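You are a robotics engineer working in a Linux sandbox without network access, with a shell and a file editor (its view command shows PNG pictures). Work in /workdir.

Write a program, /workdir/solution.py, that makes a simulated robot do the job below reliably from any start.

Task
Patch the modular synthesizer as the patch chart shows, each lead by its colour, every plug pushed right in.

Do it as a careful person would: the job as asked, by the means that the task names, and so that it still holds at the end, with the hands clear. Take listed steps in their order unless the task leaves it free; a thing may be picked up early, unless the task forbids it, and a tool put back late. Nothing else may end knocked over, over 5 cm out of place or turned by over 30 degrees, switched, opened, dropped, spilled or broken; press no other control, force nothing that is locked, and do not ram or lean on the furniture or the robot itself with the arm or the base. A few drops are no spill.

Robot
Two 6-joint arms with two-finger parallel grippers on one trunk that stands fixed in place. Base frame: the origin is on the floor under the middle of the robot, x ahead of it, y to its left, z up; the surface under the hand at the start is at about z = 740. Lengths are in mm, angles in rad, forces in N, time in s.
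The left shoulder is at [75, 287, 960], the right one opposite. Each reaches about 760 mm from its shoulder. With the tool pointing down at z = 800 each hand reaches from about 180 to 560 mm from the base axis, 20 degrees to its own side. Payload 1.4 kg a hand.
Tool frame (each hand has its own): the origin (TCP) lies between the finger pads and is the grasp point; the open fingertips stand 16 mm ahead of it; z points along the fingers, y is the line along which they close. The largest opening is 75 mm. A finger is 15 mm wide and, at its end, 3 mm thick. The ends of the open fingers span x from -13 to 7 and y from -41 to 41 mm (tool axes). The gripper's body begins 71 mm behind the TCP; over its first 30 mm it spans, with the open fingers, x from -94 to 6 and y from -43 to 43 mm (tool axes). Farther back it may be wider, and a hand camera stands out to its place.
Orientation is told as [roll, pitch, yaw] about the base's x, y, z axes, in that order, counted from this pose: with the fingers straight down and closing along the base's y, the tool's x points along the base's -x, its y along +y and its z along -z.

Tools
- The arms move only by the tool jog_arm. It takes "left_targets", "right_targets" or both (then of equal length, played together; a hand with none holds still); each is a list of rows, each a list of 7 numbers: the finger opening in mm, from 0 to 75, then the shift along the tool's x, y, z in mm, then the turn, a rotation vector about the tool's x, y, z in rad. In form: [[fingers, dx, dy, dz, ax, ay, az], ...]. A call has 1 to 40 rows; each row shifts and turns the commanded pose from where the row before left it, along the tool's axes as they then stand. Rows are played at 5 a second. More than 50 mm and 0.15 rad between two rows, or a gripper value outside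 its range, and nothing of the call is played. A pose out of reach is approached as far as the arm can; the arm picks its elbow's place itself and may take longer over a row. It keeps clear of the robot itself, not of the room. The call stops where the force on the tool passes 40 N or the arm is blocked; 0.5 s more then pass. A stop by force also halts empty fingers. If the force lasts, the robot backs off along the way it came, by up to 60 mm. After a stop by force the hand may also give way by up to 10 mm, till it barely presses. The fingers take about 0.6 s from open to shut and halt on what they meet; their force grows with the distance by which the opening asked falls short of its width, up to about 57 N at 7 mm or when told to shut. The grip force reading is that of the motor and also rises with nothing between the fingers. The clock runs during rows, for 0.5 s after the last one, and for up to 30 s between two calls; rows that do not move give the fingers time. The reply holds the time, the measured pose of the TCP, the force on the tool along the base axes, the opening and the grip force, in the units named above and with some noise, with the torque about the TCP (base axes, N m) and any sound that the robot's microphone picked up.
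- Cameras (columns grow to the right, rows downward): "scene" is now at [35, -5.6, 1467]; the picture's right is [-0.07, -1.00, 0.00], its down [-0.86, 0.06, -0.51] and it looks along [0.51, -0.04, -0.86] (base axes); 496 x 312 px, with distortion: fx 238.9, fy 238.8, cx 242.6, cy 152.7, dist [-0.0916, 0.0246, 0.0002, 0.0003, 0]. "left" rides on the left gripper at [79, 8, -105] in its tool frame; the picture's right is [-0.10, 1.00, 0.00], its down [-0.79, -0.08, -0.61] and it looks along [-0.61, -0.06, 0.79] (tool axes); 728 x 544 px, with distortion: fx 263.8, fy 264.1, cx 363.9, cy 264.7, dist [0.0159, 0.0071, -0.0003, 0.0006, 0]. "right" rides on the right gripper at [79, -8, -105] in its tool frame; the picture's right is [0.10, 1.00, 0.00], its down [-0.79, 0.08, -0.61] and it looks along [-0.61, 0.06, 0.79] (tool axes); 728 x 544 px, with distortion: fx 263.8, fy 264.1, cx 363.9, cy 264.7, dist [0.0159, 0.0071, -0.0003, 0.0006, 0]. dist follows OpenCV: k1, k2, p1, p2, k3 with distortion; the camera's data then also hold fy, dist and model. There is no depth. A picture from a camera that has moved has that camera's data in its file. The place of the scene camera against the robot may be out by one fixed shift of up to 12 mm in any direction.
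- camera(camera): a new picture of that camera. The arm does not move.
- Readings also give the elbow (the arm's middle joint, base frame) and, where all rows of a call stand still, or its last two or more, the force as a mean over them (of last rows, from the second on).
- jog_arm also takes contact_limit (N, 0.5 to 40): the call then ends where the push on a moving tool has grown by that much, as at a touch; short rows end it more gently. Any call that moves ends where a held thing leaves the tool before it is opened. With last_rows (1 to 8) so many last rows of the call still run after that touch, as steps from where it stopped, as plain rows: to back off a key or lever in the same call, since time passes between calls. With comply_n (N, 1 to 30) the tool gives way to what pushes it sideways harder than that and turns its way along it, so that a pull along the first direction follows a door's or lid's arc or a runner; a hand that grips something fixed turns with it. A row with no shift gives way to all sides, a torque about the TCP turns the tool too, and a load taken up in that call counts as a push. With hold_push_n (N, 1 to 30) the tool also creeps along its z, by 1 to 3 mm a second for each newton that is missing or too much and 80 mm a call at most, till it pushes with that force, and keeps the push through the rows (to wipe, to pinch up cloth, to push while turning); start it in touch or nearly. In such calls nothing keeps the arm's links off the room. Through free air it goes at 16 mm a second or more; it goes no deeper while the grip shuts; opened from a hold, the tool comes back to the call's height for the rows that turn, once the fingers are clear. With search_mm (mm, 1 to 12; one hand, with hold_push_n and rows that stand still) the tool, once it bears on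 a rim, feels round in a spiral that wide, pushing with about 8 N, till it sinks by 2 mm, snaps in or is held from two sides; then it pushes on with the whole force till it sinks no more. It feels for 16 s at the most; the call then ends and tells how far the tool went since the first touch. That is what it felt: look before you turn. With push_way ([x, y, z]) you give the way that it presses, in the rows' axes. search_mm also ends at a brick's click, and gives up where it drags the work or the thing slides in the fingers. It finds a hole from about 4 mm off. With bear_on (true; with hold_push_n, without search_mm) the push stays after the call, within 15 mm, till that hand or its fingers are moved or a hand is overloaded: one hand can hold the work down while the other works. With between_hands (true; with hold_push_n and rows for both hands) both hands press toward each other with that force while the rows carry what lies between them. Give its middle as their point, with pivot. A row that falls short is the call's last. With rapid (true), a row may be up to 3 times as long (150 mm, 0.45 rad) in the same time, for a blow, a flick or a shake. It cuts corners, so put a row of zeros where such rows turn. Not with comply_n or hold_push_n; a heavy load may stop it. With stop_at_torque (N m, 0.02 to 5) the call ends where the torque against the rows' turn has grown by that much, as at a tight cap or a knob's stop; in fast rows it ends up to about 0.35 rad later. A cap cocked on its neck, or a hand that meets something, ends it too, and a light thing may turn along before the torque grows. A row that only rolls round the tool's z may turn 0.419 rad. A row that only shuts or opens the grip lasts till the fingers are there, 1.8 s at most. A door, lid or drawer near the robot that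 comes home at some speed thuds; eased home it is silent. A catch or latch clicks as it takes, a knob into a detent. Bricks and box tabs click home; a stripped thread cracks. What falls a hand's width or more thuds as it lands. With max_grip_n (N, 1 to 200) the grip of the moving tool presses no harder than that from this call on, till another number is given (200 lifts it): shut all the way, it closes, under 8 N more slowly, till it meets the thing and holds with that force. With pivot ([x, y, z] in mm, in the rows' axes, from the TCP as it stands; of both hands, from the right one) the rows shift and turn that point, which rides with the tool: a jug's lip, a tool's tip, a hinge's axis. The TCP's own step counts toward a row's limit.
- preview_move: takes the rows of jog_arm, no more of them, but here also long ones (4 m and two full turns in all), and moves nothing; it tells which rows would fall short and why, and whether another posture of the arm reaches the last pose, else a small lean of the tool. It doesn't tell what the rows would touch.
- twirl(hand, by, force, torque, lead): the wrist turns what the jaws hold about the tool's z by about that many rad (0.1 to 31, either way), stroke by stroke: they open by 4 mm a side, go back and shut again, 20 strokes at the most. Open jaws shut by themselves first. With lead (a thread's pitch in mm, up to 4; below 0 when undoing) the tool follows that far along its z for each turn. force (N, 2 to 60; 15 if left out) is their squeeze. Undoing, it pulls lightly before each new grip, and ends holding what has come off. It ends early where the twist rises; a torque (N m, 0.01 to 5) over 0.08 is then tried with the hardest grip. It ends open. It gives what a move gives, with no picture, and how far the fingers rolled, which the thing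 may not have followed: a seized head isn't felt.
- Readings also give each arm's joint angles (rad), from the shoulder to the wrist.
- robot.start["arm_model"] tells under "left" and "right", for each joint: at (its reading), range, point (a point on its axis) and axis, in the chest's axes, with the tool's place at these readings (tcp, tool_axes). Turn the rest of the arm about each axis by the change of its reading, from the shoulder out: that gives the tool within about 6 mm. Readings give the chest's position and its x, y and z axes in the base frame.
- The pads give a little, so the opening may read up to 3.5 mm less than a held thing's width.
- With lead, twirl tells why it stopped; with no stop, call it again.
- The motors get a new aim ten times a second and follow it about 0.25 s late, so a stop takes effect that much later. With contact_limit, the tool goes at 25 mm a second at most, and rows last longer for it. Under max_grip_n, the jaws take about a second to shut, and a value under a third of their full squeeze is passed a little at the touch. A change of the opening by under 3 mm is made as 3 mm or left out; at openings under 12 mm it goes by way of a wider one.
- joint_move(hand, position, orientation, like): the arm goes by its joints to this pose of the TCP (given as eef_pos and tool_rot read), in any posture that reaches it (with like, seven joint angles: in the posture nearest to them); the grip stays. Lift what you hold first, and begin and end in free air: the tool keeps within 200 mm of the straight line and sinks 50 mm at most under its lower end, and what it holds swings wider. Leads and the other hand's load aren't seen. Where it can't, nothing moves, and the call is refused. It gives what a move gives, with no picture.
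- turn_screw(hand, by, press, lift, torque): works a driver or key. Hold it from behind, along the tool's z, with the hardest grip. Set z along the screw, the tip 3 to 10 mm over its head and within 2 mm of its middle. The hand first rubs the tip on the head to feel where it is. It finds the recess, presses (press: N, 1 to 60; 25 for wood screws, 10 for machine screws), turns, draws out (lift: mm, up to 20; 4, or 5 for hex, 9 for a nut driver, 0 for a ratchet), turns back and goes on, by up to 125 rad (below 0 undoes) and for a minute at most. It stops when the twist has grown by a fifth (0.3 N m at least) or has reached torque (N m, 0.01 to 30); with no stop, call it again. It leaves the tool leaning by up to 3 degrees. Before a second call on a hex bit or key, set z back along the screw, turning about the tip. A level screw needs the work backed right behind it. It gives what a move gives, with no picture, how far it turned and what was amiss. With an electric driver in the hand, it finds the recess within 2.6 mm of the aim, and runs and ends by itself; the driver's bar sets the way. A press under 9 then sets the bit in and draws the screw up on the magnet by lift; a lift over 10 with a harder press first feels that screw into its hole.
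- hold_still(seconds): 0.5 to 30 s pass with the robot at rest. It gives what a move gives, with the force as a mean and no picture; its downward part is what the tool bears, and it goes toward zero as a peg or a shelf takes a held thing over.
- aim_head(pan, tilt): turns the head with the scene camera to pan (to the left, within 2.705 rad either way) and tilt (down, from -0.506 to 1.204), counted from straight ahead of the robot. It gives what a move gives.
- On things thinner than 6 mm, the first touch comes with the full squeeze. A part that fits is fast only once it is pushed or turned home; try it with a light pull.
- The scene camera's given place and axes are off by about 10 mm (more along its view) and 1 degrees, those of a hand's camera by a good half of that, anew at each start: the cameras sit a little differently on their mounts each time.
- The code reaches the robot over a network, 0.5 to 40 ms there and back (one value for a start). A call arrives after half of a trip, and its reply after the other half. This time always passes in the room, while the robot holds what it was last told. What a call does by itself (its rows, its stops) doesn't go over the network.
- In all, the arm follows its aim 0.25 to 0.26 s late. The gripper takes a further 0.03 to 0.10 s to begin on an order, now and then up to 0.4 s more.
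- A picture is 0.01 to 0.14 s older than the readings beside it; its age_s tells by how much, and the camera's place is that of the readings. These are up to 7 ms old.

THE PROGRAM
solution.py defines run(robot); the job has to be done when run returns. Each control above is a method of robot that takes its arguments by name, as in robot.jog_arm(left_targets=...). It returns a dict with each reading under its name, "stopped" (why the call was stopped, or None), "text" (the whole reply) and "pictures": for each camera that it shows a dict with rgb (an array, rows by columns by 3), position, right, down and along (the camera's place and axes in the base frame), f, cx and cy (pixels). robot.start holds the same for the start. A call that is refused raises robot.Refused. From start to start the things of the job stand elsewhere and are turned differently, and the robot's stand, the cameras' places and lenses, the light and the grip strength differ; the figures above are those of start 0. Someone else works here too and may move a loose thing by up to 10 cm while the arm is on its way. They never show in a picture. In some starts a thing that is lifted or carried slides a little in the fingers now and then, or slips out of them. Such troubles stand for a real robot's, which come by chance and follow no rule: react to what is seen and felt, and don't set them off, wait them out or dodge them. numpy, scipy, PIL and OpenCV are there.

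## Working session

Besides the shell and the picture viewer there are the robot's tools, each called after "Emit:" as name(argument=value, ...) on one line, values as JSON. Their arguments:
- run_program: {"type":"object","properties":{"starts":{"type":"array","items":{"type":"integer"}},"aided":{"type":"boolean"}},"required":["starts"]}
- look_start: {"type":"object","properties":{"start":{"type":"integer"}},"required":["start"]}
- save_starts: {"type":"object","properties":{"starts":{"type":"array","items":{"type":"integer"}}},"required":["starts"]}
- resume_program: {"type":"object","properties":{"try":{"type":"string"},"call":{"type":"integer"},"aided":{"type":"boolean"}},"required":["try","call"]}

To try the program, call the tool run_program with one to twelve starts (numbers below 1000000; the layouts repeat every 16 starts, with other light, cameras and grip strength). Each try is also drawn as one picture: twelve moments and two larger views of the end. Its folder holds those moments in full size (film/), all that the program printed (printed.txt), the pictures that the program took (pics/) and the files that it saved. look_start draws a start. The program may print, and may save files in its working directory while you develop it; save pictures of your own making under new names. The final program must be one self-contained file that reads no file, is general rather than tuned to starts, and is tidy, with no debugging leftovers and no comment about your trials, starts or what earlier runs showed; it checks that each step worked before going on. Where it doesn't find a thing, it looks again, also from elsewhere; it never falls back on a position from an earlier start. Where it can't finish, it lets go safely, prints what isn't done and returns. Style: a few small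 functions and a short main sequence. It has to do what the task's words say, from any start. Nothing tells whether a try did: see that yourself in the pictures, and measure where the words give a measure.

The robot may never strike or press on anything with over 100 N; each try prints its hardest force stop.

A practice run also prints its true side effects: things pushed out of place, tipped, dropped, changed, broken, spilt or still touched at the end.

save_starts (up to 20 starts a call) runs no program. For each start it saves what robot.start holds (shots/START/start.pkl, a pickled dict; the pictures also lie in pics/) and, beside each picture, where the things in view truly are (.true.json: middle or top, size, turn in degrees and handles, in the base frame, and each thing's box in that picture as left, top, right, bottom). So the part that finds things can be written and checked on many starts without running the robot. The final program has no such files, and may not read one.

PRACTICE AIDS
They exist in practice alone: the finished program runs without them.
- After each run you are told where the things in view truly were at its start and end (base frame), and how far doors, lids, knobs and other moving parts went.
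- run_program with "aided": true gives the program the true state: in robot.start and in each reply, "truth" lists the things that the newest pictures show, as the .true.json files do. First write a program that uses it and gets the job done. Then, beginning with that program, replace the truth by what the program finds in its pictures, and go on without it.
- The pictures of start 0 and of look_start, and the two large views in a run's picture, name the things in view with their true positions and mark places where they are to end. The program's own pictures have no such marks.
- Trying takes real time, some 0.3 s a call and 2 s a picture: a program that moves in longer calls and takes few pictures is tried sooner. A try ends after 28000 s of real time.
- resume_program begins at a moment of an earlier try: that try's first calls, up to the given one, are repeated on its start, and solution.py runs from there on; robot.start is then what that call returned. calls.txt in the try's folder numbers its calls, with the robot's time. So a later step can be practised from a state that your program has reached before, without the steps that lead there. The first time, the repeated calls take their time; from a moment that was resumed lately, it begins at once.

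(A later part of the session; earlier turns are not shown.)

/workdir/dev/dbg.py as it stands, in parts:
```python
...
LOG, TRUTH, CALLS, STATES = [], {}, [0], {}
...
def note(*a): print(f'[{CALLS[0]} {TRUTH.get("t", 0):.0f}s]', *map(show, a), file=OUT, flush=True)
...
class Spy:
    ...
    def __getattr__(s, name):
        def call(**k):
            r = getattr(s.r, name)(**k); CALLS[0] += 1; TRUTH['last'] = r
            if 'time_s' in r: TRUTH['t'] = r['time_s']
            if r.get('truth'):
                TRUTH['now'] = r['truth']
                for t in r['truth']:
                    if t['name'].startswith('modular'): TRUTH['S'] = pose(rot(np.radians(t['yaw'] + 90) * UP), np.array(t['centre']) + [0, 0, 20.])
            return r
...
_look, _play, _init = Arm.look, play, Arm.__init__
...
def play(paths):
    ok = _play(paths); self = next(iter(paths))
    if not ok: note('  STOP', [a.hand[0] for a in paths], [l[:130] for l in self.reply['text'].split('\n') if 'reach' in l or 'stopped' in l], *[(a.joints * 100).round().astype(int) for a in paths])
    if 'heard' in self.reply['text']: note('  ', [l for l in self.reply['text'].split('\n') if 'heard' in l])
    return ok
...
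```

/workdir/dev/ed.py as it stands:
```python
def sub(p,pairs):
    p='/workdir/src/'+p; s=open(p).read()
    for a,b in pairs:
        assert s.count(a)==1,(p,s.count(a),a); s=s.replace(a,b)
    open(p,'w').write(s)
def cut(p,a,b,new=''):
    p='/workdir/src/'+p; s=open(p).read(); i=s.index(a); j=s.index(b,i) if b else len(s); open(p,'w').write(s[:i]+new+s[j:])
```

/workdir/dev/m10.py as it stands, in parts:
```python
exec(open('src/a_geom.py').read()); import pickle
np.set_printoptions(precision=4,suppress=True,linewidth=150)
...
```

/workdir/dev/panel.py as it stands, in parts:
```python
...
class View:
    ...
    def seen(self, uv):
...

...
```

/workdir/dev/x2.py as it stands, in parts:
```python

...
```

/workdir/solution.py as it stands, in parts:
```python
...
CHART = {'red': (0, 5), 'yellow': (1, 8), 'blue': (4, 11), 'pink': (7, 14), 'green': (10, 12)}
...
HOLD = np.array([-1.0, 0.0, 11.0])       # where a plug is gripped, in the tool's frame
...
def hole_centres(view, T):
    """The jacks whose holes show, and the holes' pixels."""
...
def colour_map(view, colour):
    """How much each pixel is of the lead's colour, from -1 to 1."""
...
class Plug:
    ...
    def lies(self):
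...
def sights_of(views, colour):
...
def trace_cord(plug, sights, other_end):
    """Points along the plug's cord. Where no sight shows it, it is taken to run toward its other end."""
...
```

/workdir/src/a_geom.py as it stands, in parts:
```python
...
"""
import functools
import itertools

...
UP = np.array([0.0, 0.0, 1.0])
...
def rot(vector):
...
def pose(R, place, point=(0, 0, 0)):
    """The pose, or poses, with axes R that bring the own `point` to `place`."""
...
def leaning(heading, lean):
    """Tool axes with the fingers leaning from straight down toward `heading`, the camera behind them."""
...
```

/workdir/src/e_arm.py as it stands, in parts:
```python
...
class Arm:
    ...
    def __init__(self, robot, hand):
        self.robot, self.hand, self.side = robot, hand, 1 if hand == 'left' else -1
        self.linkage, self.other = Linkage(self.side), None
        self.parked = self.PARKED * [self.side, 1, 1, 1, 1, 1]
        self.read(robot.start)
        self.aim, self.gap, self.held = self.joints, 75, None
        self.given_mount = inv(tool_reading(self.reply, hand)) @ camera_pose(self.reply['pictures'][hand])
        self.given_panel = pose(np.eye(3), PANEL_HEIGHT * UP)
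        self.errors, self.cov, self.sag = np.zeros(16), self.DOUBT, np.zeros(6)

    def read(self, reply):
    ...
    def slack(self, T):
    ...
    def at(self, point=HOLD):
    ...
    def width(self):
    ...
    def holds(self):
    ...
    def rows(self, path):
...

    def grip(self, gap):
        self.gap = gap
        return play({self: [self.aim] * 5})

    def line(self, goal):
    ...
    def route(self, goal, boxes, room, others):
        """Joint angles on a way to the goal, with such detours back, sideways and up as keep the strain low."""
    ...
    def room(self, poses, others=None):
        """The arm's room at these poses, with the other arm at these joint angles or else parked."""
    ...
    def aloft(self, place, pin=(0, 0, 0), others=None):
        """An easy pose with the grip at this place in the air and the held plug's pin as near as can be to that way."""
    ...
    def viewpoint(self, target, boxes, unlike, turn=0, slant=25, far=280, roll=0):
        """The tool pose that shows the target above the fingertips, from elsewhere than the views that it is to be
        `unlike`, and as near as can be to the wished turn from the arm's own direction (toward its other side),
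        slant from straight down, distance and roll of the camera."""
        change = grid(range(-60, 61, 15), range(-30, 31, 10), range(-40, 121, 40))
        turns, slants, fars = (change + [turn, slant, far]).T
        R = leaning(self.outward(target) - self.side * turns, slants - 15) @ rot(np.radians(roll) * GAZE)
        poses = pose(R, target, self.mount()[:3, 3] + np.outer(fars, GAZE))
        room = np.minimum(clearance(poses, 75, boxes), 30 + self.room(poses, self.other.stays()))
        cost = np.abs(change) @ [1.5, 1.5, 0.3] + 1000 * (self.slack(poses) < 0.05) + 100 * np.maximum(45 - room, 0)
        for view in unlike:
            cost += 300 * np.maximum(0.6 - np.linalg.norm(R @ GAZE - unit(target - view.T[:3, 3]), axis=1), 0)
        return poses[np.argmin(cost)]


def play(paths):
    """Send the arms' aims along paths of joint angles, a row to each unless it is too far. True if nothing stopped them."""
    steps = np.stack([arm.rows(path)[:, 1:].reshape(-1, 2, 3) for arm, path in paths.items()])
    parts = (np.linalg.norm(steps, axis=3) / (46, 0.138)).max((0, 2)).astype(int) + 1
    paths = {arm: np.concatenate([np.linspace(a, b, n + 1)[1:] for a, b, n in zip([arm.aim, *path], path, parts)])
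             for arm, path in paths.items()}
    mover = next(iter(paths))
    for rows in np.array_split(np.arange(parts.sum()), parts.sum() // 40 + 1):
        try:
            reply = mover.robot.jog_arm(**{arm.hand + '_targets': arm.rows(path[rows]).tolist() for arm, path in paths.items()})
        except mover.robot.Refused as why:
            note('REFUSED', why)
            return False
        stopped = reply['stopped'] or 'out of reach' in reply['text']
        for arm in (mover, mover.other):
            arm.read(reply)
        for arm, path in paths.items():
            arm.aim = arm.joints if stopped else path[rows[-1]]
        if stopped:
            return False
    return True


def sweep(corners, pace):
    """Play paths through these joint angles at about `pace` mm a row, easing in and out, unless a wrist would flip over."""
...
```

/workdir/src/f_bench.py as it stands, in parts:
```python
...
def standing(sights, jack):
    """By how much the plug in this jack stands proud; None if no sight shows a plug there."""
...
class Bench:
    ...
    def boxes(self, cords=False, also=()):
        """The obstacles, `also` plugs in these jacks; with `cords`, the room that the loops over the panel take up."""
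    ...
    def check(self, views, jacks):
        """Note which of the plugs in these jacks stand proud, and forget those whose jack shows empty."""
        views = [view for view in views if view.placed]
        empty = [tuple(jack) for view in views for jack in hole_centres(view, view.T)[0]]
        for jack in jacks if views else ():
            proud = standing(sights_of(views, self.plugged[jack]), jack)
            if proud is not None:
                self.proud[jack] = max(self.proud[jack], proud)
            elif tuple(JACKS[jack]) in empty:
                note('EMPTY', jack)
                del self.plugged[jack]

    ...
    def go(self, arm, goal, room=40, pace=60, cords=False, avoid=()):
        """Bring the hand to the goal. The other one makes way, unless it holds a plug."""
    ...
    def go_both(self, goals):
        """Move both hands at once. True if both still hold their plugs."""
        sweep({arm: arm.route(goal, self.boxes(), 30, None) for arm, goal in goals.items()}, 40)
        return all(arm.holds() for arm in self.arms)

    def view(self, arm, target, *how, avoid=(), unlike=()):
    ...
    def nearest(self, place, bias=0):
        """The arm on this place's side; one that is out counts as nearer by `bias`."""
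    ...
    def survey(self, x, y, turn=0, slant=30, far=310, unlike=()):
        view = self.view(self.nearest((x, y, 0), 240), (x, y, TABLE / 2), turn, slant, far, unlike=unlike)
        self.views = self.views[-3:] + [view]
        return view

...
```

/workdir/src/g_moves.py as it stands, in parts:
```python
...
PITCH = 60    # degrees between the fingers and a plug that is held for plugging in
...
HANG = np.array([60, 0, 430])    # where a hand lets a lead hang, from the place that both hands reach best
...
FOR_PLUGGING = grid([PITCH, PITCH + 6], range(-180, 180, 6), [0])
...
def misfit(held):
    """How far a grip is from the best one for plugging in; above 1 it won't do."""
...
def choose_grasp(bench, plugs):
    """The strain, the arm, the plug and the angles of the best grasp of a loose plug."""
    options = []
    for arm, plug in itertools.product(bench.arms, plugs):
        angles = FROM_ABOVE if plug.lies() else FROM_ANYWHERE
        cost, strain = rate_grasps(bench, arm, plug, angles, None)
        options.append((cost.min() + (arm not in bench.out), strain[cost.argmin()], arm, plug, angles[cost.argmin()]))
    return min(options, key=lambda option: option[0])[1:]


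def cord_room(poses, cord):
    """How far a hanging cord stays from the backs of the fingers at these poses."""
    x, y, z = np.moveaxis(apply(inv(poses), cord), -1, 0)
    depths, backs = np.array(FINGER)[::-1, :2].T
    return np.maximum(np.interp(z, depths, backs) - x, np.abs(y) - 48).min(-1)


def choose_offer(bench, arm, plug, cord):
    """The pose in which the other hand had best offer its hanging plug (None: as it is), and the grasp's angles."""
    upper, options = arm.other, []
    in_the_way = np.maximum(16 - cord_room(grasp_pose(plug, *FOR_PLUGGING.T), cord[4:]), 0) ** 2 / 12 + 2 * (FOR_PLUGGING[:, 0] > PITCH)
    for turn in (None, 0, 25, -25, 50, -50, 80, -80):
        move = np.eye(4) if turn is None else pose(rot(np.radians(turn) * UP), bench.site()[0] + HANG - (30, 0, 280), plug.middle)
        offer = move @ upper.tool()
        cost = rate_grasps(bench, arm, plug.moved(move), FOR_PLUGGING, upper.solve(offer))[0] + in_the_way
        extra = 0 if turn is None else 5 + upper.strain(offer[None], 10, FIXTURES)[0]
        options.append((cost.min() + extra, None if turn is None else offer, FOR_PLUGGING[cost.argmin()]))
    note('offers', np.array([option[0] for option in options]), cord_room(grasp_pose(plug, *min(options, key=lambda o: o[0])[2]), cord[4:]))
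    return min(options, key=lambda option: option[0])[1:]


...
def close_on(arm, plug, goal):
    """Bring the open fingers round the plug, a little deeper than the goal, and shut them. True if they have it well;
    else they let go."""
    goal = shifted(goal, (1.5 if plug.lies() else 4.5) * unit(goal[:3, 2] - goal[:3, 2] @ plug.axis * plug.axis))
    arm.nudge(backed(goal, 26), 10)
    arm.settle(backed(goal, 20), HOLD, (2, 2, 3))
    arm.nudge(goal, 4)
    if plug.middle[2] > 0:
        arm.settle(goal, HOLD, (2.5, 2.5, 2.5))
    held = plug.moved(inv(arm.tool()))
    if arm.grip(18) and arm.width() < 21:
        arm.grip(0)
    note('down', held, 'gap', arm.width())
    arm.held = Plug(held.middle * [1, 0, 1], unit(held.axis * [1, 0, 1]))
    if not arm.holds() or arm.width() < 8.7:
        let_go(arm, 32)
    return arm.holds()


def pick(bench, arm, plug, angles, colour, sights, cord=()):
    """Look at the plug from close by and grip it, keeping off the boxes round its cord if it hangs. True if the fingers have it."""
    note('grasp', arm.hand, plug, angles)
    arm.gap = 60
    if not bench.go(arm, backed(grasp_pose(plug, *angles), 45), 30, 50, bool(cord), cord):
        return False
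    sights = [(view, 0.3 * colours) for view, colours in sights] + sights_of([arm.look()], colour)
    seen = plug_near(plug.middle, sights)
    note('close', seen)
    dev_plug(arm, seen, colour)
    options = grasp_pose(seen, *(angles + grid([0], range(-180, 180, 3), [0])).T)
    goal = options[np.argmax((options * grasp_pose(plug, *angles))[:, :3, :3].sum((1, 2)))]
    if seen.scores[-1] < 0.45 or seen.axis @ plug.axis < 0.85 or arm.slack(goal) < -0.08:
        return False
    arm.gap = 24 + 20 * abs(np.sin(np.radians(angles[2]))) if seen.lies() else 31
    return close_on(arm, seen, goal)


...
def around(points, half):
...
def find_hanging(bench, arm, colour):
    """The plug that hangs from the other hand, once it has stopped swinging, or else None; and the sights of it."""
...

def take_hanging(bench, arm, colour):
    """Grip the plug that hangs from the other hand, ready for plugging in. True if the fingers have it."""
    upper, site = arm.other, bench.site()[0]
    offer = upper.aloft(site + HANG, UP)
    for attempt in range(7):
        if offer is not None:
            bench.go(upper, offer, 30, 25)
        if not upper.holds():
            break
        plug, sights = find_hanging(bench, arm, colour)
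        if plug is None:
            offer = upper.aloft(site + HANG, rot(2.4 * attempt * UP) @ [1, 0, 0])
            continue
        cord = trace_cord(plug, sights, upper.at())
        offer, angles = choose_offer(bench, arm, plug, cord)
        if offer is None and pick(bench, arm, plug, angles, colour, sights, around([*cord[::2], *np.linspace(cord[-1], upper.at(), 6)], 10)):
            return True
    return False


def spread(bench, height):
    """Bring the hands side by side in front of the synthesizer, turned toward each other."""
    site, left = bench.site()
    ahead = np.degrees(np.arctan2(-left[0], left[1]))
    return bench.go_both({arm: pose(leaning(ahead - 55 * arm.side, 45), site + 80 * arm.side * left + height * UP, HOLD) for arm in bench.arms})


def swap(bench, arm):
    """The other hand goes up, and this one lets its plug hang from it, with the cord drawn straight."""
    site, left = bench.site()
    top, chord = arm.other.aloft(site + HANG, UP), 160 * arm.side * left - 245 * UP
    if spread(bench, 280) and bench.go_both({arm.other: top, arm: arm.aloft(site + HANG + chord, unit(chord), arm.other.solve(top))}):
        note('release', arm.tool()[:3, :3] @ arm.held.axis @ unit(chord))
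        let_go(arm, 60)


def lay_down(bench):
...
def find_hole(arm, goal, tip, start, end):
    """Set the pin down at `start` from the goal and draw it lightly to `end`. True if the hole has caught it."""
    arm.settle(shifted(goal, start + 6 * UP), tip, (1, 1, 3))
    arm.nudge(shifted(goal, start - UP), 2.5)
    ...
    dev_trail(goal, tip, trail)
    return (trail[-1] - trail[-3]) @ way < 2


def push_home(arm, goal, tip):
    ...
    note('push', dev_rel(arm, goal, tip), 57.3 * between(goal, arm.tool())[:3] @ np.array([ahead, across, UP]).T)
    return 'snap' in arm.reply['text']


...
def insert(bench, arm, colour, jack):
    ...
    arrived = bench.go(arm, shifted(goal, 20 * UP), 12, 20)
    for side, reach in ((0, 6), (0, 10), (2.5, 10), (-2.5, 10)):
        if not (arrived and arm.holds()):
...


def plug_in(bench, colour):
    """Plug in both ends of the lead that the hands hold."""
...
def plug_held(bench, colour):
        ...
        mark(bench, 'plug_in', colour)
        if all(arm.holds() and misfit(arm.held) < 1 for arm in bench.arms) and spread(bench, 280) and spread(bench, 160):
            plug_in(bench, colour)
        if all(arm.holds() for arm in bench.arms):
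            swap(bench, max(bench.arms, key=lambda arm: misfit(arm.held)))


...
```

```bash
cd /workdir && cat runs/038_start4/printed.txt | cut -c1-220
```

```text
a 5.1 [199.9, 475.7, 1026.8] [0.005, -0.278, 0.902] 75.0 0.0 0.0 40.3 None
same 5.9 [200.0, 475.6, 1026.8] [0.005, -0.278, 0.902] 75.0 0.0 0.1 40.3 None
time_s: 5.9
left_eef_pos: [200.0, 475.6, 1026.8]
left_tool_rot: [0.005, -0.278, 0.902]
left_wrist_force: [0.1, -0.5, 0.6]
left_ft_torque: [0.03, -0.02, -0.03]
left_finger_gap: 75.0
left_gripper_force:
there and back 8.2 [199.7, 476.6, 1029.7] [0.005, -0.277, 0.902] 75.0 0.0 0.1 40.0 None
+50 9.0 [198.8, 521.2, 1026.3] [0.007, -0.27, 0.904] 75.0 0.0 0.1 39.9 None
still 10.2 [198.2, 522.0, 1025.9] [0.009, -0.269, 0.906] 75.0 0.0 0.1 40.5 None
shut10 15.5 [199.3, 524.5, 1025.8] [0.005, -0.272, 0.902] 0.0 0.0 0.0 40.0 None
more 17.1 [199.3, 524.5, 1025.8] [0.005, -0.272, 0.902] 0.0 0.0 0.1 39.9 None
firm 18.0 [199.3, 524.5, 1025.9] [0.005, -0.272, 0.902] 0.0 0.0 0.1 40.1 None
open 19.8 [199.3, 524.6, 1025.9] [0.005, -0.274, 0.902] 74.8 0.0 0.0 40.3 None
shut6 25.1 [199.3, 524.8, 1026.1] [0.005, -0.274, 0.902] 0.0 0.0 18.4 40.3 None
more 26.7 [199.3, 524.8, 1026.2] [0.005, -0.274, 0.902] 0.0 0.0 18.8 40.2 None
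firm 27.6 [199.3, 524.9, 1026.2] [0.005, -0.274, 0.902] 0.0 0.0 18.4 40.2 None
open 29.6 [199.6, 524.8, 1026.3] [0.005, -0.274, 0.902] 74.9 0.0 0.0 40.8 None
```

```bash
cd /workdir && cat > /tmp/e1.py <<'EOF'
exec(open('/workdir/dev/ed.py').read())
sub('a_geom.py', [("import functools\n", "import contextlib\nimport functools\n")])
sub('e_arm.py', [
("""    def grip(self, gap):
        self.gap = gap
        return play({self: [self.aim] * 5})
""", """    def grip(self, gap, newtons=200):
        self.gap = gap
        return play({self: [self.aim] * 5}, max_grip_n=newtons)

    def halt(self):
        \"\"\"Let the arm come to rest and aim it at where it then is.\"\"\"
        self.read(self.robot.hold_still(seconds=0.5))
        self.aim = self.joints
        position, orientation, like = (self.reply[self.hand + name] for name in ('_eef_pos', '_tool_rot', '_joint angles'))
        with contextlib.suppress(self.robot.Refused):
            self.read(self.robot.joint_move(hand=self.hand, position=position, orientation=orientation, like=like))
"""),
("def play(paths):", "def play(paths, **options):"),
("""            reply = mover.robot.jog_arm(**{arm.hand + '_targets': arm.rows(path[rows]).tolist() for arm, path in paths.items()})
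""", """            reply = mover.robot.jog_arm(**{arm.hand + '_targets': arm.rows(path[rows]).tolist() for arm, path in paths.items()}, **options)
"""),
("""        stopped = reply['stopped'] or 'out of reach' in reply['text']
        for arm in (mover, mover.other):
            arm.read(reply)
        for arm, path in paths.items():
            arm.aim = arm.joints if stopped else path[rows[-1]]
        if stopped:
            return False
""", """        mover.snapped = 'snap' in reply['text']
        if reply['stopped'] or 'out of reach' in reply['text']:
            mover.why = reply['text']
            mover.halt()
            mover.other.halt()
            return False
        for arm in (mover, mover.other):
            arm.read(reply)
        for arm, path in paths.items():
            arm.aim = path[rows[-1]]
"""),
("        self.aim, self.gap, self.held = self.joints, 75, None\n", "        self.aim, self.gap, self.held, self.snapped = self.joints, 75, None, False\n"),
("""        cost = np.abs(change) @ [1.5, 1.5, 0.3] + 1000 * (self.slack(poses) < 0.05) + 100 * np.maximum(45 - room, 0)
""", """        slack = self.slack(poses)
        cost = np.abs(change) @ [1.5, 1.5, 0.3] + (slack < 0.05) * (1500 - 10000 * slack) + 100 * np.maximum(45 - room, 0)
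"""),
])
sub('f_bench.py', [
("""        empty = [tuple(jack) for view in views for jack in hole_centres(view, view.T)[0]]
        for jack in jacks if views else ():
            proud = standing(sights_of(views, self.plugged[jack]), jack)
""", """        empty = [tuple(jack) for view in views for jack in hole_centres(view, view.T)[0]]
        sights = [(view, np.max([colour_map(view, colour) for colour in CHART], 0)) for view in views]
        for jack in jacks if views else ():
            proud = standing(sights, jack)
"""),
("""        \"\"\"Move both hands at once. True if both still hold their plugs.\"\"\"
        sweep({arm: arm.route(goal, self.boxes(), 30, None) for arm, goal in goals.items()}, 40)
        return all(arm.holds() for arm in self.arms)
""", """        \"\"\"Move both hands at once. True if they have arrived and still hold their plugs.\"\"\"
        return sweep({arm: arm.route(goal, self.boxes(), 30, None) for arm, goal in goals.items()}, 40) and self.both_hold()

    def both_hold(self):
        return all(arm.holds() for arm in self.arms)
"""),
("self.nearest((x, y, 0), 240)", "self.nearest((x, y, 0), 240 * (x < 60))"),
])
sub('g_moves.py', [
("""    \"\"\"How far a hanging cord stays from the backs of the fingers at these poses.\"\"\"""", """    \"\"\"How far a hanging cord stays from the backs of the open fingers at these poses. It may hang deeper between them.\"\"\""""),
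("""    return np.maximum(np.interp(z, depths, backs) - x, np.abs(y) - 48).min(-1)
""", """    back = np.where(np.abs(y) < 30, np.interp(z, depths, backs), np.interp(z, depths[[1, -1]], backs[[1, -1]]))
    return np.maximum(back - x, np.abs(y) - 75).min(-1)
"""),
("""    \"\"\"The pose in which the other hand had best offer its hanging plug (None: as it is), and the grasp's angles.\"\"\"""",
 """    \"\"\"The cost of the best grasp of the other hand's hanging plug, that hand's pose for it (None: as it is), and its angles.\"\"\""""),
(" + 2 * (FOR_PLUGGING[:, 0] > PITCH)", " + (FOR_PLUGGING[:, 0] > PITCH)"),
("""    return min(options, key=lambda option: option[0])[1:]


def seating""", """    return min(options, key=lambda option: option[0])


def seating"""),
("    if arm.grip(18) and arm.width() < 21:", "    if arm.grip(18, 10) and arm.width() < 21:"),
("""    if seen.scores[-1] < 0.45 or seen.axis @ plug.axis < 0.85 or arm.slack(goal) < -0.08:
        return False
    arm.gap = 24 + 20 * abs(np.sin(np.radians(angles[2]))) if seen.lies() else 31
""", """    if seen.scores[-1] < 0.45 or seen.axis @ plug.axis < 0.85 or arm.slack(goal) < -0.08 or arm.room(goal, arm.other.joints) < -5:
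        return False
    arm.gap = 75 if cord else 24 + 20 * abs(np.sin(np.radians(angles[2]))) if seen.lies() else 31
"""),
("    arm.gap = 60\n", "    arm.gap = 75 if cord else 60\n"),
("""    return (trail[-1] - trail[-3]) @ way < 2
""", """    return (trail[-1] - trail[-2]) @ way < 1.4
"""),
("    return 'snap' in arm.reply['text']\n", "    return arm.snapped\n"),
("((0, 6), (0, 10), (2.5, 10), (-2.5, 10))", "zip((0, 2, -2, 0, 4, -4), (7, 10, 10, 13, 10, 10))"),
("""        if all(arm.holds() and misfit(arm.held) < 1 for arm in bench.arms) and spread(bench, 280) and spread(bench, 160):
            plug_in(bench, colour)
        if all(arm.holds() for arm in bench.arms):
""", """        if bench.both_hold() and all(misfit(arm.held) < 1 for arm in bench.arms) and spread(bench):
            plug_in(bench, colour)
        if bench.both_hold():
"""),
("    if spread(bench, 280) and bench.go_both(", "    if spread(bench) and bench.go_both("),
])
cut('g_moves.py', "def take_hanging(", "def swap(", '''def take_hanging(bench, arm, colour):
    """Grip the plug that hangs from the other hand, ready for plugging in. True if the fingers have it.
    Where it hangs badly, the other hand offers it another way round."""
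    upper, site = arm.other, bench.site()[0]
    offer, misses = upper.aloft(site + HANG, UP), 0
    for attempt in range(10):
        if offer is not None:
            bench.go(upper, offer, 30, 25)
        if not upper.holds():
            break
        plug, sights = find_hanging(bench, arm, colour)
        cord = plug and trace_cord(plug, sights, upper.at())
        cost, offer, angles = choose_offer(bench, arm, plug, cord) if plug else (np.inf, None, None)
        if cost > 15 + 2 * attempt:
            misses = 2
        elif offer is None:
            if pick(bench, arm, plug, angles, colour, sights, around([*cord[::2], *np.linspace(cord[-1], upper.at(), 6)], 10)):
                return True
            misses += 1
        if misses == 2:
            offer, misses = upper.aloft(site + HANG, rot(2.4 * attempt * UP) @ [1, 0, 0]), 0
    return False


def spread(bench):
    """Bring the hands side by side in front of the synthesizer, turned toward each other; the lower one goes first."""
    site, left = bench.site()
    ahead = np.degrees(np.arctan2(-left[0], left[1]))
    for arm in sorted(bench.arms, key=lambda arm: arm.at()[2]):
        goal = pose(leaning(ahead - 55 * arm.side, 45), site + 80 * arm.side * left + 190 * UP, HOLD)
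        if not any(bench.both_hold() and bench.go(arm, goal, 30, 40) for _ in range(2)):
            return False
    return bench.both_hold()


''')
s=open('/workdir/dev/dbg.py').read()
s=s.replace("def play(paths):\n    ok = _play(paths); self = next(iter(paths))","def play(paths, **k):\n    self = next(iter(paths)); self.why = ''; ok = _play(paths, **k)\n    text = self.why or self.reply['text']")
s=s.replace("for l in self.reply['text'].split('\\n') if 'reach'","for l in text.split('\\n') if 'reach'").replace("if 'heard' in self.reply['text']: note('  ', [l for l in self.reply['text'].split","if 'heard' in text: note('  ', [l for l in text.split")
s=s.replace("            r = getattr(s.r, name)(**k); CALLS[0] += 1;","            try: r = getattr(s.r, name)(**k)\n            except s.Refused as e: note('NOTE refused:' + name, str(e)[:150]); raise\n            CALLS[0] += 1;")
open('/workdir/dev/dbg.py','w').write(s)
EOF
python3 /tmp/e1.py && dev/build.sh dev/x2.py dev/dbg.py && python3 -c "import ast;ast.parse(open('solution.py').read())" && echo all > dev/job.txt && grep -n "def play" -A6 dev/dbg.py; nproc; free -g | head -2
```

```text
67:def play(paths, **k):
68-    self = next(iter(paths)); self.why = ''; ok = _play(paths, **k)
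69-    text = self.why or self.reply['text']
70-    if not ok: note('  STOP', [a.hand[0] for a in paths], [l[:130] for l in text.split('\n') if 'reach' in l or 'stopped' in l], *[(a.joints * 100).round().astype(int) for a in paths])
71-    if 'heard' in text: note('  ', [l for l in text.split('\n') if 'heard' in l])
72-    return ok
73-Arm.look, Arm.__init__ = look, init
2
               total        used        free      shared  buff/cache   available
Mem:               3           0           3           0           0           3
```

Emit:
run_program(starts=[2,5,9,10,11,12,14,15], aided=true)

```text
start 2: the program ran to its end; ended at 1493 s after 489 calls; force stops 0; side effects: none; picture: runs/039_start2/film.png
truly, at the start (base frame, mm): red patch lead middle [440.0, -222.0, 742.0]; red plug middle [503.0, -296.0, 745.0], turned -152.0 degrees; red plug middle [465.0, -315.0, 745.0], turned -152.0 degrees; yellow patch lead middle [321.0, 42.0, 743.0]; yellow plug middle [289.0, 134.0, 745.0], turned 7.0 degrees; yellow plug middle [330.0, 139.0, 745.0], turned 7.0 degrees; blue patch lead middle [694.0, -53.0, 743.0]; blue plug middle [679.0, -151.0, 745.0], turned 152.0 degrees; blue plug middle [642.0, -132.0, 745.0], turned 152.0 degrees; green patch lead middle [384.0, 87.0, 743.0]; green plug middle [362.0, 183.0, 745.0], turned 0.0 degrees; green plug middle [404.0, 183.0, 745.0], turned 0.0 degrees; pink patch lead middle [303.0, -111.0, 743.0]; pink plug middle [345.0, -199.0, 745.0], turned -167.0 degrees; pink plug middle [304.0, -209.0, 745.0], turned -167.0 degrees; speed knob middle [308.0, 465.0, 748.0], turned -40.0 degrees
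truly, at the end (base frame, mm): red patch lead middle [527.0, 99.0, 850.0]; red plug middle [474.0, 142.0, 801.0], turned 99.0 degrees; red plug middle [510.0, 41.0, 801.0], turned -84.0 degrees; yellow patch lead middle [519.0, 34.0, 879.0]; yellow plug middle [509.0, -39.0, 801.0], turned 55.0 degrees; yellow plug middle [473.0, 102.0, 801.0], turned 79.0 degrees; blue patch lead middle [517.0, -41.0, 881.0]; blue plug middle [508.0, -119.0, 801.0], turned 111.0 degrees; blue plug middle [472.0, 22.0, 801.0], turned 63.0 degrees; green patch lead middle [444.0, -161.0, 814.0]; green plug middle [470.0, -138.0, 801.0], turned 46.0 degrees; green plug middle [469.0, -178.0, 801.0], turned 85.0 degrees; pink patch lead middle [490.0, -132.0, 883.0]; pink plug middle [471.0, -58.0, 801.0], turned 44.0 degrees; pink plug middle [507.0, -199.0, 801.0], turned 107.0 degrees; speed knob middle [308.0, 465.0, 748.0], turned -40.0 degrees
The red lead is plugged in.
The yellow lead is plugged in.
The blue lead is plugged in.
The pink lead is plugged in.
The green lead is plugged in.
real s 1144 cpu 96

start 5: the program ran to its end; ended at 1521 s after 512 calls; force stops 0; side effects: none; picture: runs/039_start5/film.png
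truly, at the start (base frame, mm): red patch lead middle [466.0, -186.0, 742.0]; red plug middle [481.0, -282.0, 745.0], turned 176.0 degrees; red plug middle [439.0, -279.0, 745.0], turned 176.0 degrees; yellow patch lead middle [387.0, 193.0, 743.0]; yellow plug middle [361.0, 286.0, 745.0], turned 3.0 degrees; yellow plug middle [403.0, 289.0, 745.0], turned 3.0 degrees; blue patch lead middle [662.0, -101.0, 743.0]; blue plug middle [681.0, -197.0, 745.0], turned 179.0 degrees; blue plug middle [639.0, -196.0, 745.0], turned 179.0 degrees; green patch lead middle [383.0, -4.0, 744.0]; green plug middle [387.0, 94.0, 745.0], turned -15.0 degrees; green plug middle [428.0, 82.0, 745.0], turned -15.0 degrees; pink patch lead middle [350.0, -50.0, 743.0]; pink plug middle [321.0, -142.0, 745.0], turned 152.0 degrees; pink plug middle [285.0, -122.0, 745.0], turned 151.0 degrees; modular synthesizer middle [525.0, -19.0, 770.0], turned -90.0 degrees
truly, at the end (base frame, mm): red patch lead middle [544.0, 111.0, 832.0]; red plug middle [485.0, 160.0, 801.0], turned 83.0 degrees; red plug middle [524.0, 61.0, 801.0], turned 47.0 degrees; yellow patch lead middle [495.0, 44.0, 829.0]; yellow plug middle [485.0, 121.0, 801.0], turned 70.0 degrees; yellow plug middle [524.0, -19.0, 801.0], turned 94.0 degrees; blue patch lead middle [535.0, -25.0, 878.0]; blue plug middle [524.0, -99.0, 801.0], turned 80.0 degrees; blue plug middle [486.0, 40.0, 801.0], turned 57.0 degrees; green patch lead middle [495.0, -108.0, 828.0]; green plug middle [486.0, -120.0, 801.0], turned 157.0 degrees; green plug middle [486.0, -159.0, 801.0], turned 99.0 degrees; pink patch lead middle [514.0, -100.0, 832.0]; pink plug middle [486.0, -39.0, 801.0], turned 10.0 degrees; pink plug middle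 [524.0, -179.0, 801.0], turned 111.0 degrees; roller cap middle [310.0, 450.0, 746.0], turned -90.0 degrees
The red lead is plugged in.
The yellow lead is plugged in.
The blue lead is plugged in.
The pink lead is plugged in.
The green lead is plugged in.
real s 1273 cpu 88

start 9: the program ran to its end; ended at 1797 s after 609 calls; force stops 1, the hardest at 40 N; side effects: none; picture: runs/039_start9/film.png
truly, at the start (base frame, mm): red patch lead middle [389.0, -62.0, 744.0]; red plug middle [431.0, -151.0, 745.0], turned -164.0 degrees; red plug middle [399.0, -156.0, 746.0], turned -163.0 degrees; yellow patch lead middle [350.0, 179.0, 743.0]; yellow plug middle [288.0, 253.0, 745.0], turned 27.0 degrees; yellow plug middle [326.0, 273.0, 745.0], turned 27.0 degrees; blue patch lead middle [695.0, 89.0, 743.0]; blue plug middle [692.0, -8.0, 745.0], turned 166.0 degrees; green patch lead middle [424.0, 190.0, 743.0]; green plug middle [400.0, 284.0, 745.0], turned 2.0 degrees; green plug middle [442.0, 286.0, 745.0], turned 2.0 degrees; pink patch lead middle [388.0, -143.0, 743.0]; pink plug middle [407.0, -239.0, 745.0], turned 179.0 degrees; pink plug middle [365.0, -238.0, 745.0], turned -180.0 degrees; roller cap middle [310.0, 500.0, 746.0], turned -90.0 degrees; roller cap middle [310.0, 448.0, 746.0], turned -90.0 degrees
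truly, at the end (base frame, mm): red patch lead middle [544.0, 196.0, 886.0]; red plug middle [535.0, 133.0, 801.0], turned 122.0 degrees; red plug middle [511.0, 238.0, 801.0], turned 138.0 degrees; yellow patch lead middle [532.0, 124.0, 884.0]; yellow plug middle [524.0, 54.0, 801.0], turned 55.0 degrees; yellow plug middle [506.0, 198.0, 801.0], turned 66.0 degrees; blue patch lead middle [525.0, 39.0, 841.0]; blue plug middle [494.0, 119.0, 801.0], turned 71.0 degrees; blue plug middle [512.0, -25.0, 801.0], turned 6.0 degrees; green patch lead middle [447.0, -59.0, 811.0]; green plug middle [472.0, -39.0, 801.0], turned 46.0 degrees; green plug middle [467.0, -79.0, 801.0], turned 83.0 degrees; pink patch lead middle [472.0, -33.0, 822.0]; pink plug middle [483.0, 40.0, 801.0], turned 75.0 degrees; pink plug middle [501.0, -104.0, 801.0], turned 121.0 degrees; roller cap middle [310.0, 500.0, 746.0], turned -90.0 degrees
The red lead is plugged in.
The yellow lead is plugged in.
The blue lead is plugged in.
The pink lead is plugged in.
The green lead is plugged in.
real s 1285 cpu 110

start 10: the program ran to its end; ended at 1505 s after 491 calls; force stops 1, the hardest at 40 N; side effects: none; picture: runs/039_start10/film.png
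truly, at the start (base frame, mm): red patch lead middle [459.0, -187.0, 743.0]; red plug middle [494.0, -276.0, 745.0], turned -171.0 degrees; red plug middle [453.0, -284.0, 745.0], turned -170.0 degrees; yellow patch lead middle [323.0, 171.0, 743.0]; yellow plug middle [296.0, 264.0, 745.0], turned 4.0 degrees; yellow plug middle [338.0, 267.0, 745.0], turned 4.0 degrees; blue patch lead middle [656.0, -50.0, 743.0]; blue plug middle [691.0, -141.0, 745.0], turned -171.0 degrees; blue plug middle [649.0, -147.0, 745.0], turned -171.0 degrees; green patch lead middle [355.0, 73.0, 743.0]; green plug middle [373.0, 168.0, 745.0], turned -20.0 degrees; green plug middle [407.0, 154.0, 745.0], turned -23.0 degrees; pink patch lead middle [380.0, -155.0, 743.0]; pink plug middle [347.0, -247.0, 745.0], turned 148.0 degrees; pink plug middle [311.0, -224.0, 745.0], turned 148.0 degrees; roller cap middle [310.0, 346.0, 746.0], turned -90.0 degrees
truly, at the end (base frame, mm): red patch lead middle [567.0, 157.0, 832.0]; red plug middle [510.0, 214.0, 801.0], turned 74.0 degrees; red plug middle [539.0, 111.0, 801.0], turned 45.0 degrees; yellow patch lead middle [527.0, 103.0, 884.0]; yellow plug middle [506.0, 174.0, 801.0], turned 73.0 degrees; yellow plug middle [532.0, 31.0, 801.0], turned 145.0 degrees; blue patch lead middle [513.0, 6.0, 828.0]; blue plug middle [500.0, 94.0, 801.0], turned 45.0 degrees; blue plug middle [525.0, -48.0, 801.0], turned 85.0 degrees; green patch lead middle [497.0, -103.0, 890.0]; green plug middle [482.0, -105.0, 801.0], turned 25.0 degrees; green plug middle [486.0, -65.0, 801.0], turned 50.0 degrees; pink patch lead middle [484.0, -59.0, 829.0]; pink plug middle [493.0, 15.0, 801.0], turned 71.0 degrees; pink plug middle [518.0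, -128.0, 801.0], turned 111.0 degrees; speed knob middle [308.0, 515.0, 748.0], turned -40.0 degrees
The red lead is plugged in.
The yellow lead is plugged in.
The blue lead is plugged in.
The pink lead is plugged in.
The green lead is plugged in.
real s 1156 cpu 95

start 11: the program ran to its end; ended at 3048 s after 1042 calls; force stops 0; side effects: none; picture: runs/039_start11/film.png
truly, at the start (base frame, mm): red patch lead middle [376.0, -249.0, 744.0]; red plug middle [454.0, -313.0, 745.0], turned -138.0 degrees; red plug middle [418.0, -331.0, 745.0], turned -140.0 degrees; yellow patch lead middle [312.0, 139.0, 743.0]; yellow plug middle [325.0, 235.0, 745.0], turned -20.0 degrees; yellow plug middle [364.0, 221.0, 745.0], turned -20.0 degrees; blue patch lead middle [636.0, -151.0, 743.0]; blue plug middle [676.0, -240.0, 745.0], turned -168.0 degrees; blue plug middle [635.0, -249.0, 745.0], turned -168.0 degrees; green patch lead middle [412.0, -14.0, 743.0]; green plug middle [364.0, 70.0, 745.0], turned 17.0 degrees; green plug middle [404.0, 83.0, 745.0], turned 17.0 degrees; pink patch lead middle [343.0, -195.0, 744.0]; pink plug middle [321.0, -289.0, 745.0], turned 158.0 degrees; pink plug middle [290.0, -275.0, 745.0], turned 159.0 degrees; roller cap middle [310.0, 296.0, 746.0], turned -90.0 degrees
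truly, at the end (base frame, mm): red patch lead middle [523.0, 71.0, 820.0]; red plug middle [493.0, 139.0, 801.0], turned 79.0 degrees; red plug middle [525.0, 36.0, 801.0], turned 56.0 degrees; yellow patch lead middle [494.0, 17.0, 824.0]; yellow plug middle [491.0, 99.0, 801.0], turned 39.0 degrees; yellow plug middle [519.0, -43.0, 801.0], turned 83.0 degrees; blue patch lead middle [501.0, -71.0, 829.0]; blue plug middle [485.0, 19.0, 801.0], turned 37.0 degrees; blue plug middle [514.0, -123.0, 801.0], turned 81.0 degrees; green patch lead middle [478.0, -125.0, 826.0]; green plug middle [475.0, -141.0, 801.0], turned 164.0 degrees; green plug middle [472.0, -180.0, 801.0], turned 76.0 degrees; pink patch lead middle [499.0, -145.0, 829.0]; pink plug middle [480.0, -61.0, 801.0], turned 53.0 degrees; pink plug middle [509.0, -203.0, 801.0], turned 23.0 degrees; speed knob middle [308.0, 465.0, 748.0], turned -40.0 degrees
The red lead is plugged in.
The yellow lead is plugged in.
The blue lead is plugged in.
The pink lead is plugged in.
The green lead is plugged in.
real s 2419 cpu 164

start 12: the program ran to its end; ended at 1477 s after 505 calls; force stops 0; side effects: none; picture: runs/039_start12/film.png
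truly, at the start (base frame, mm): red patch lead middle [360.0, -16.0, 746.0]; red plug middle [425.0, -89.0, 746.0], turned -151.0 degrees; red plug middle [387.0, -109.0, 746.0], turned -153.0 degrees; yellow patch lead middle [274.0, 54.0, 743.0]; yellow plug middle [286.0, 150.0, 745.0], turned -19.0 degrees; yellow plug middle [326.0, 136.0, 745.0], turned -19.0 degrees; blue patch lead middle [667.0, -22.0, 743.0]; blue plug middle [689.0, -116.0, 745.0], turned -179.0 degrees; green patch lead middle [421.0, 51.0, 743.0]; green plug middle [383.0, 141.0, 745.0], turned 10.0 degrees; green plug middle [425.0, 149.0, 745.0], turned 10.0 degrees; pink patch lead middle [360.0, -66.0, 743.0]; pink plug middle [334.0, -159.0, 745.0], turned 151.0 degrees; pink plug middle [296.0, -140.0, 745.0], turned 152.0 degrees; roller cap middle [310.0, 346.0, 746.0], turned -90.0 degrees; modular synthesizer middle [545.0, 15.0, 770.0], turned -87.0 degrees
truly, at the end (base frame, mm): red patch lead middle [546.0, 164.0, 874.0]; red plug middle [529.0, 94.0, 801.0], turned 126.0 degrees; red plug middle [495.0, 196.0, 801.0], turned 112.0 degrees; yellow patch lead middle [518.0, 101.0, 834.0]; yellow plug middle [493.0, 156.0, 801.0], turned -154.0 degrees; yellow plug middle [525.0, 15.0, 801.0], turned 121.0 degrees; blue patch lead middle [542.0, 5.0, 870.0]; blue plug middle [522.0, -65.0, 801.0], turned 81.0 degrees; blue plug middle [490.0, 76.0, 801.0], turned 65.0 degrees; green patch lead middle [458.0, -104.0, 814.0]; green plug middle [483.0, -83.0, 801.0], turned 55.0 degrees; green plug middle [481.0, -124.0, 801.0], turned 85.0 degrees; pink patch lead middle [512.0, -76.0, 882.0]; pink plug middle [518.0, -145.0, 801.0], turned -162.0 degrees; pink plug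 middle [486.0, -4.0, 801.0], turned -101.0 degrees; speed knob middle [308.0, 515.0, 748.0], turned -40.0 degrees
The red lead is plugged in.
The yellow lead is plugged in.
The blue lead is plugged in.
The pink lead is plugged in.
The green lead is plugged in.
real s 1224 cpu 84

start 14: the program ran to its end; ended at 3673 s after 1280 calls; force stops 1, the hardest at 40 N; side effects: sy case was pushed out of place; picture: runs/039_start14/film.png
truly, at the start (base frame, mm): red patch lead middle [565.0, 161.0, 743.0]; red plug middle [609.0, 74.0, 745.0], turned -165.0 degrees; red plug middle [568.0, 64.0, 745.0], turned -167.0 degrees; yellow patch lead middle [351.0, 203.0, 747.0]; yellow plug middle [255.0, 221.0, 745.0], turned 64.0 degrees; yellow plug middle [273.0, 259.0, 746.0], turned 64.0 degrees; blue patch lead middle [586.0, 431.0, 743.0]; blue plug middle [671.0, 385.0, 745.0], turned -131.0 degrees; blue plug middle [644.0, 353.0, 745.0], turned -131.0 degrees; green patch lead middle [326.0, 420.0, 743.0]; green plug middle [232.0, 441.0, 745.0], turned 62.0 degrees; green plug middle [248.0, 479.0, 745.0], turned 66.0 degrees; pink patch lead middle [342.0, 224.0, 743.0]; pink plug middle [407.0, 151.0, 745.0], turned -150.0 degrees; pink plug middle [371.0, 130.0, 745.0], turned -150.0 degrees; modular synthesizer middle [487.0, 326.0, 770.0], turned -40.0 degrees
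truly, at the end (base frame, mm): red patch lead middle [446.0, 131.0, 747.0]; red plug middle [403.0, 142.0, 746.0], turned 168.0 degrees; yellow patch lead middle [246.0, 444.0, 851.0]; yellow plug middle [297.0, 357.0, 801.0], turned 161.0 degrees; blue patch lead middle [454.0, 292.0, 744.0]; blue plug middle [509.0, 264.0, 746.0], turned -110.0 degrees; blue plug middle [457.0, 416.0, 748.0], turned -10.0 degrees; green patch lead middle [364.0, 232.0, 848.0]; green plug middle [315.0, 213.0, 801.0], turned 139.0 degrees; green plug middle [300.0, 250.0, 801.0], turned 99.0 degrees; pink patch lead middle [338.0, 266.0, 828.0]; pink plug middle [269.0, 324.0, 801.0], turned 119.0 degrees; pink plug middle [358.0, 209.0, 801.0], turned -12.0 degrees; modular synthesizer middle [299.0, 357.0, 770.0], turned -68.0 degrees
The red lead is NOT plugged in as the chart shows.
The yellow lead is plugged in.
The blue lead is plugged in.
The pink lead is plugged in.
The green lead is plugged in.
real s 3246 cpu 280

start 15: the program ran to its end; ended at 1454 s after 487 calls; force stops 1, the hardest at 40 N; side effects: none; picture: runs/039_start15/film.png
truly, at the start (base frame, mm): red patch lead middle [473.0, -153.0, 743.0]; red plug middle [503.0, -247.0, 745.0], turned -179.0 degrees; red plug middle [461.0, -247.0, 745.0], turned -179.0 degrees; yellow patch lead middle [402.0, 212.0, 743.0]; yellow plug middle [334.0, 281.0, 745.0], turned 32.0 degrees; yellow plug middle [369.0, 304.0, 745.0], turned 32.0 degrees; blue patch lead middle [669.0, -87.0, 743.0]; green patch lead middle [408.0, 105.0, 743.0]; green plug middle [362.0, 192.0, 745.0], turned 15.0 degrees; green plug middle [405.0, 202.0, 746.0], turned 14.0 degrees; pink patch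 lead middle [395.0, -188.0, 743.0]; pink plug middle [409.0, -284.0, 745.0], turned 177.0 degrees; pink plug middle [368.0, -281.0, 745.0], turned 177.0 degrees; modular synthesizer middle [541.0, 29.0, 770.0], turned -86.0 degrees; roller cap middle [310.0, 346.0, 746.0], turned -90.0 degrees; reel nut middle [375.0, 360.0, 748.0], turned -90.0 degrees
truly, at the end (base frame, mm): red patch lead middle [558.0, 158.0, 840.0]; red plug middle [488.0, 206.0, 801.0], turned 72.0 degrees; red plug middle [533.0, 109.0, 801.0], turned 62.0 degrees; yellow patch lead middle [499.0, 90.0, 826.0]; yellow plug middle [491.0, 166.0, 801.0], turned 92.0 degrees; yellow plug middle [539.0, 29.0, 801.0], turned 119.0 degrees; blue patch lead middle [553.0, 27.0, 876.0]; blue plug middle [545.0, -51.0, 801.0], turned 76.0 degrees; blue plug middle [497.0, 86.0, 801.0], turned 62.0 degrees; green patch lead middle [528.0, -66.0, 830.0]; green plug middle [509.0, -74.0, 801.0], turned 165.0 degrees; green plug middle [512.0, -113.0, 801.0], turned 106.0 degrees; pink patch lead middle [561.0, -53.0, 874.0]; pink plug middle [551.0, -130.0, 801.0], turned 106.0 degrees; pink plug middle [503.0, 6.0, 801.0], turned 115.0 degrees; speed knob middle [308.0, 515.0, 748.0], turned -40.0 degrees
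The red lead is plugged in.
The yellow lead is plugged in.
The blue lead is plugged in.
The pink lead is plugged in.
The green lead is plugged in.
real s 1161 cpu 90
```

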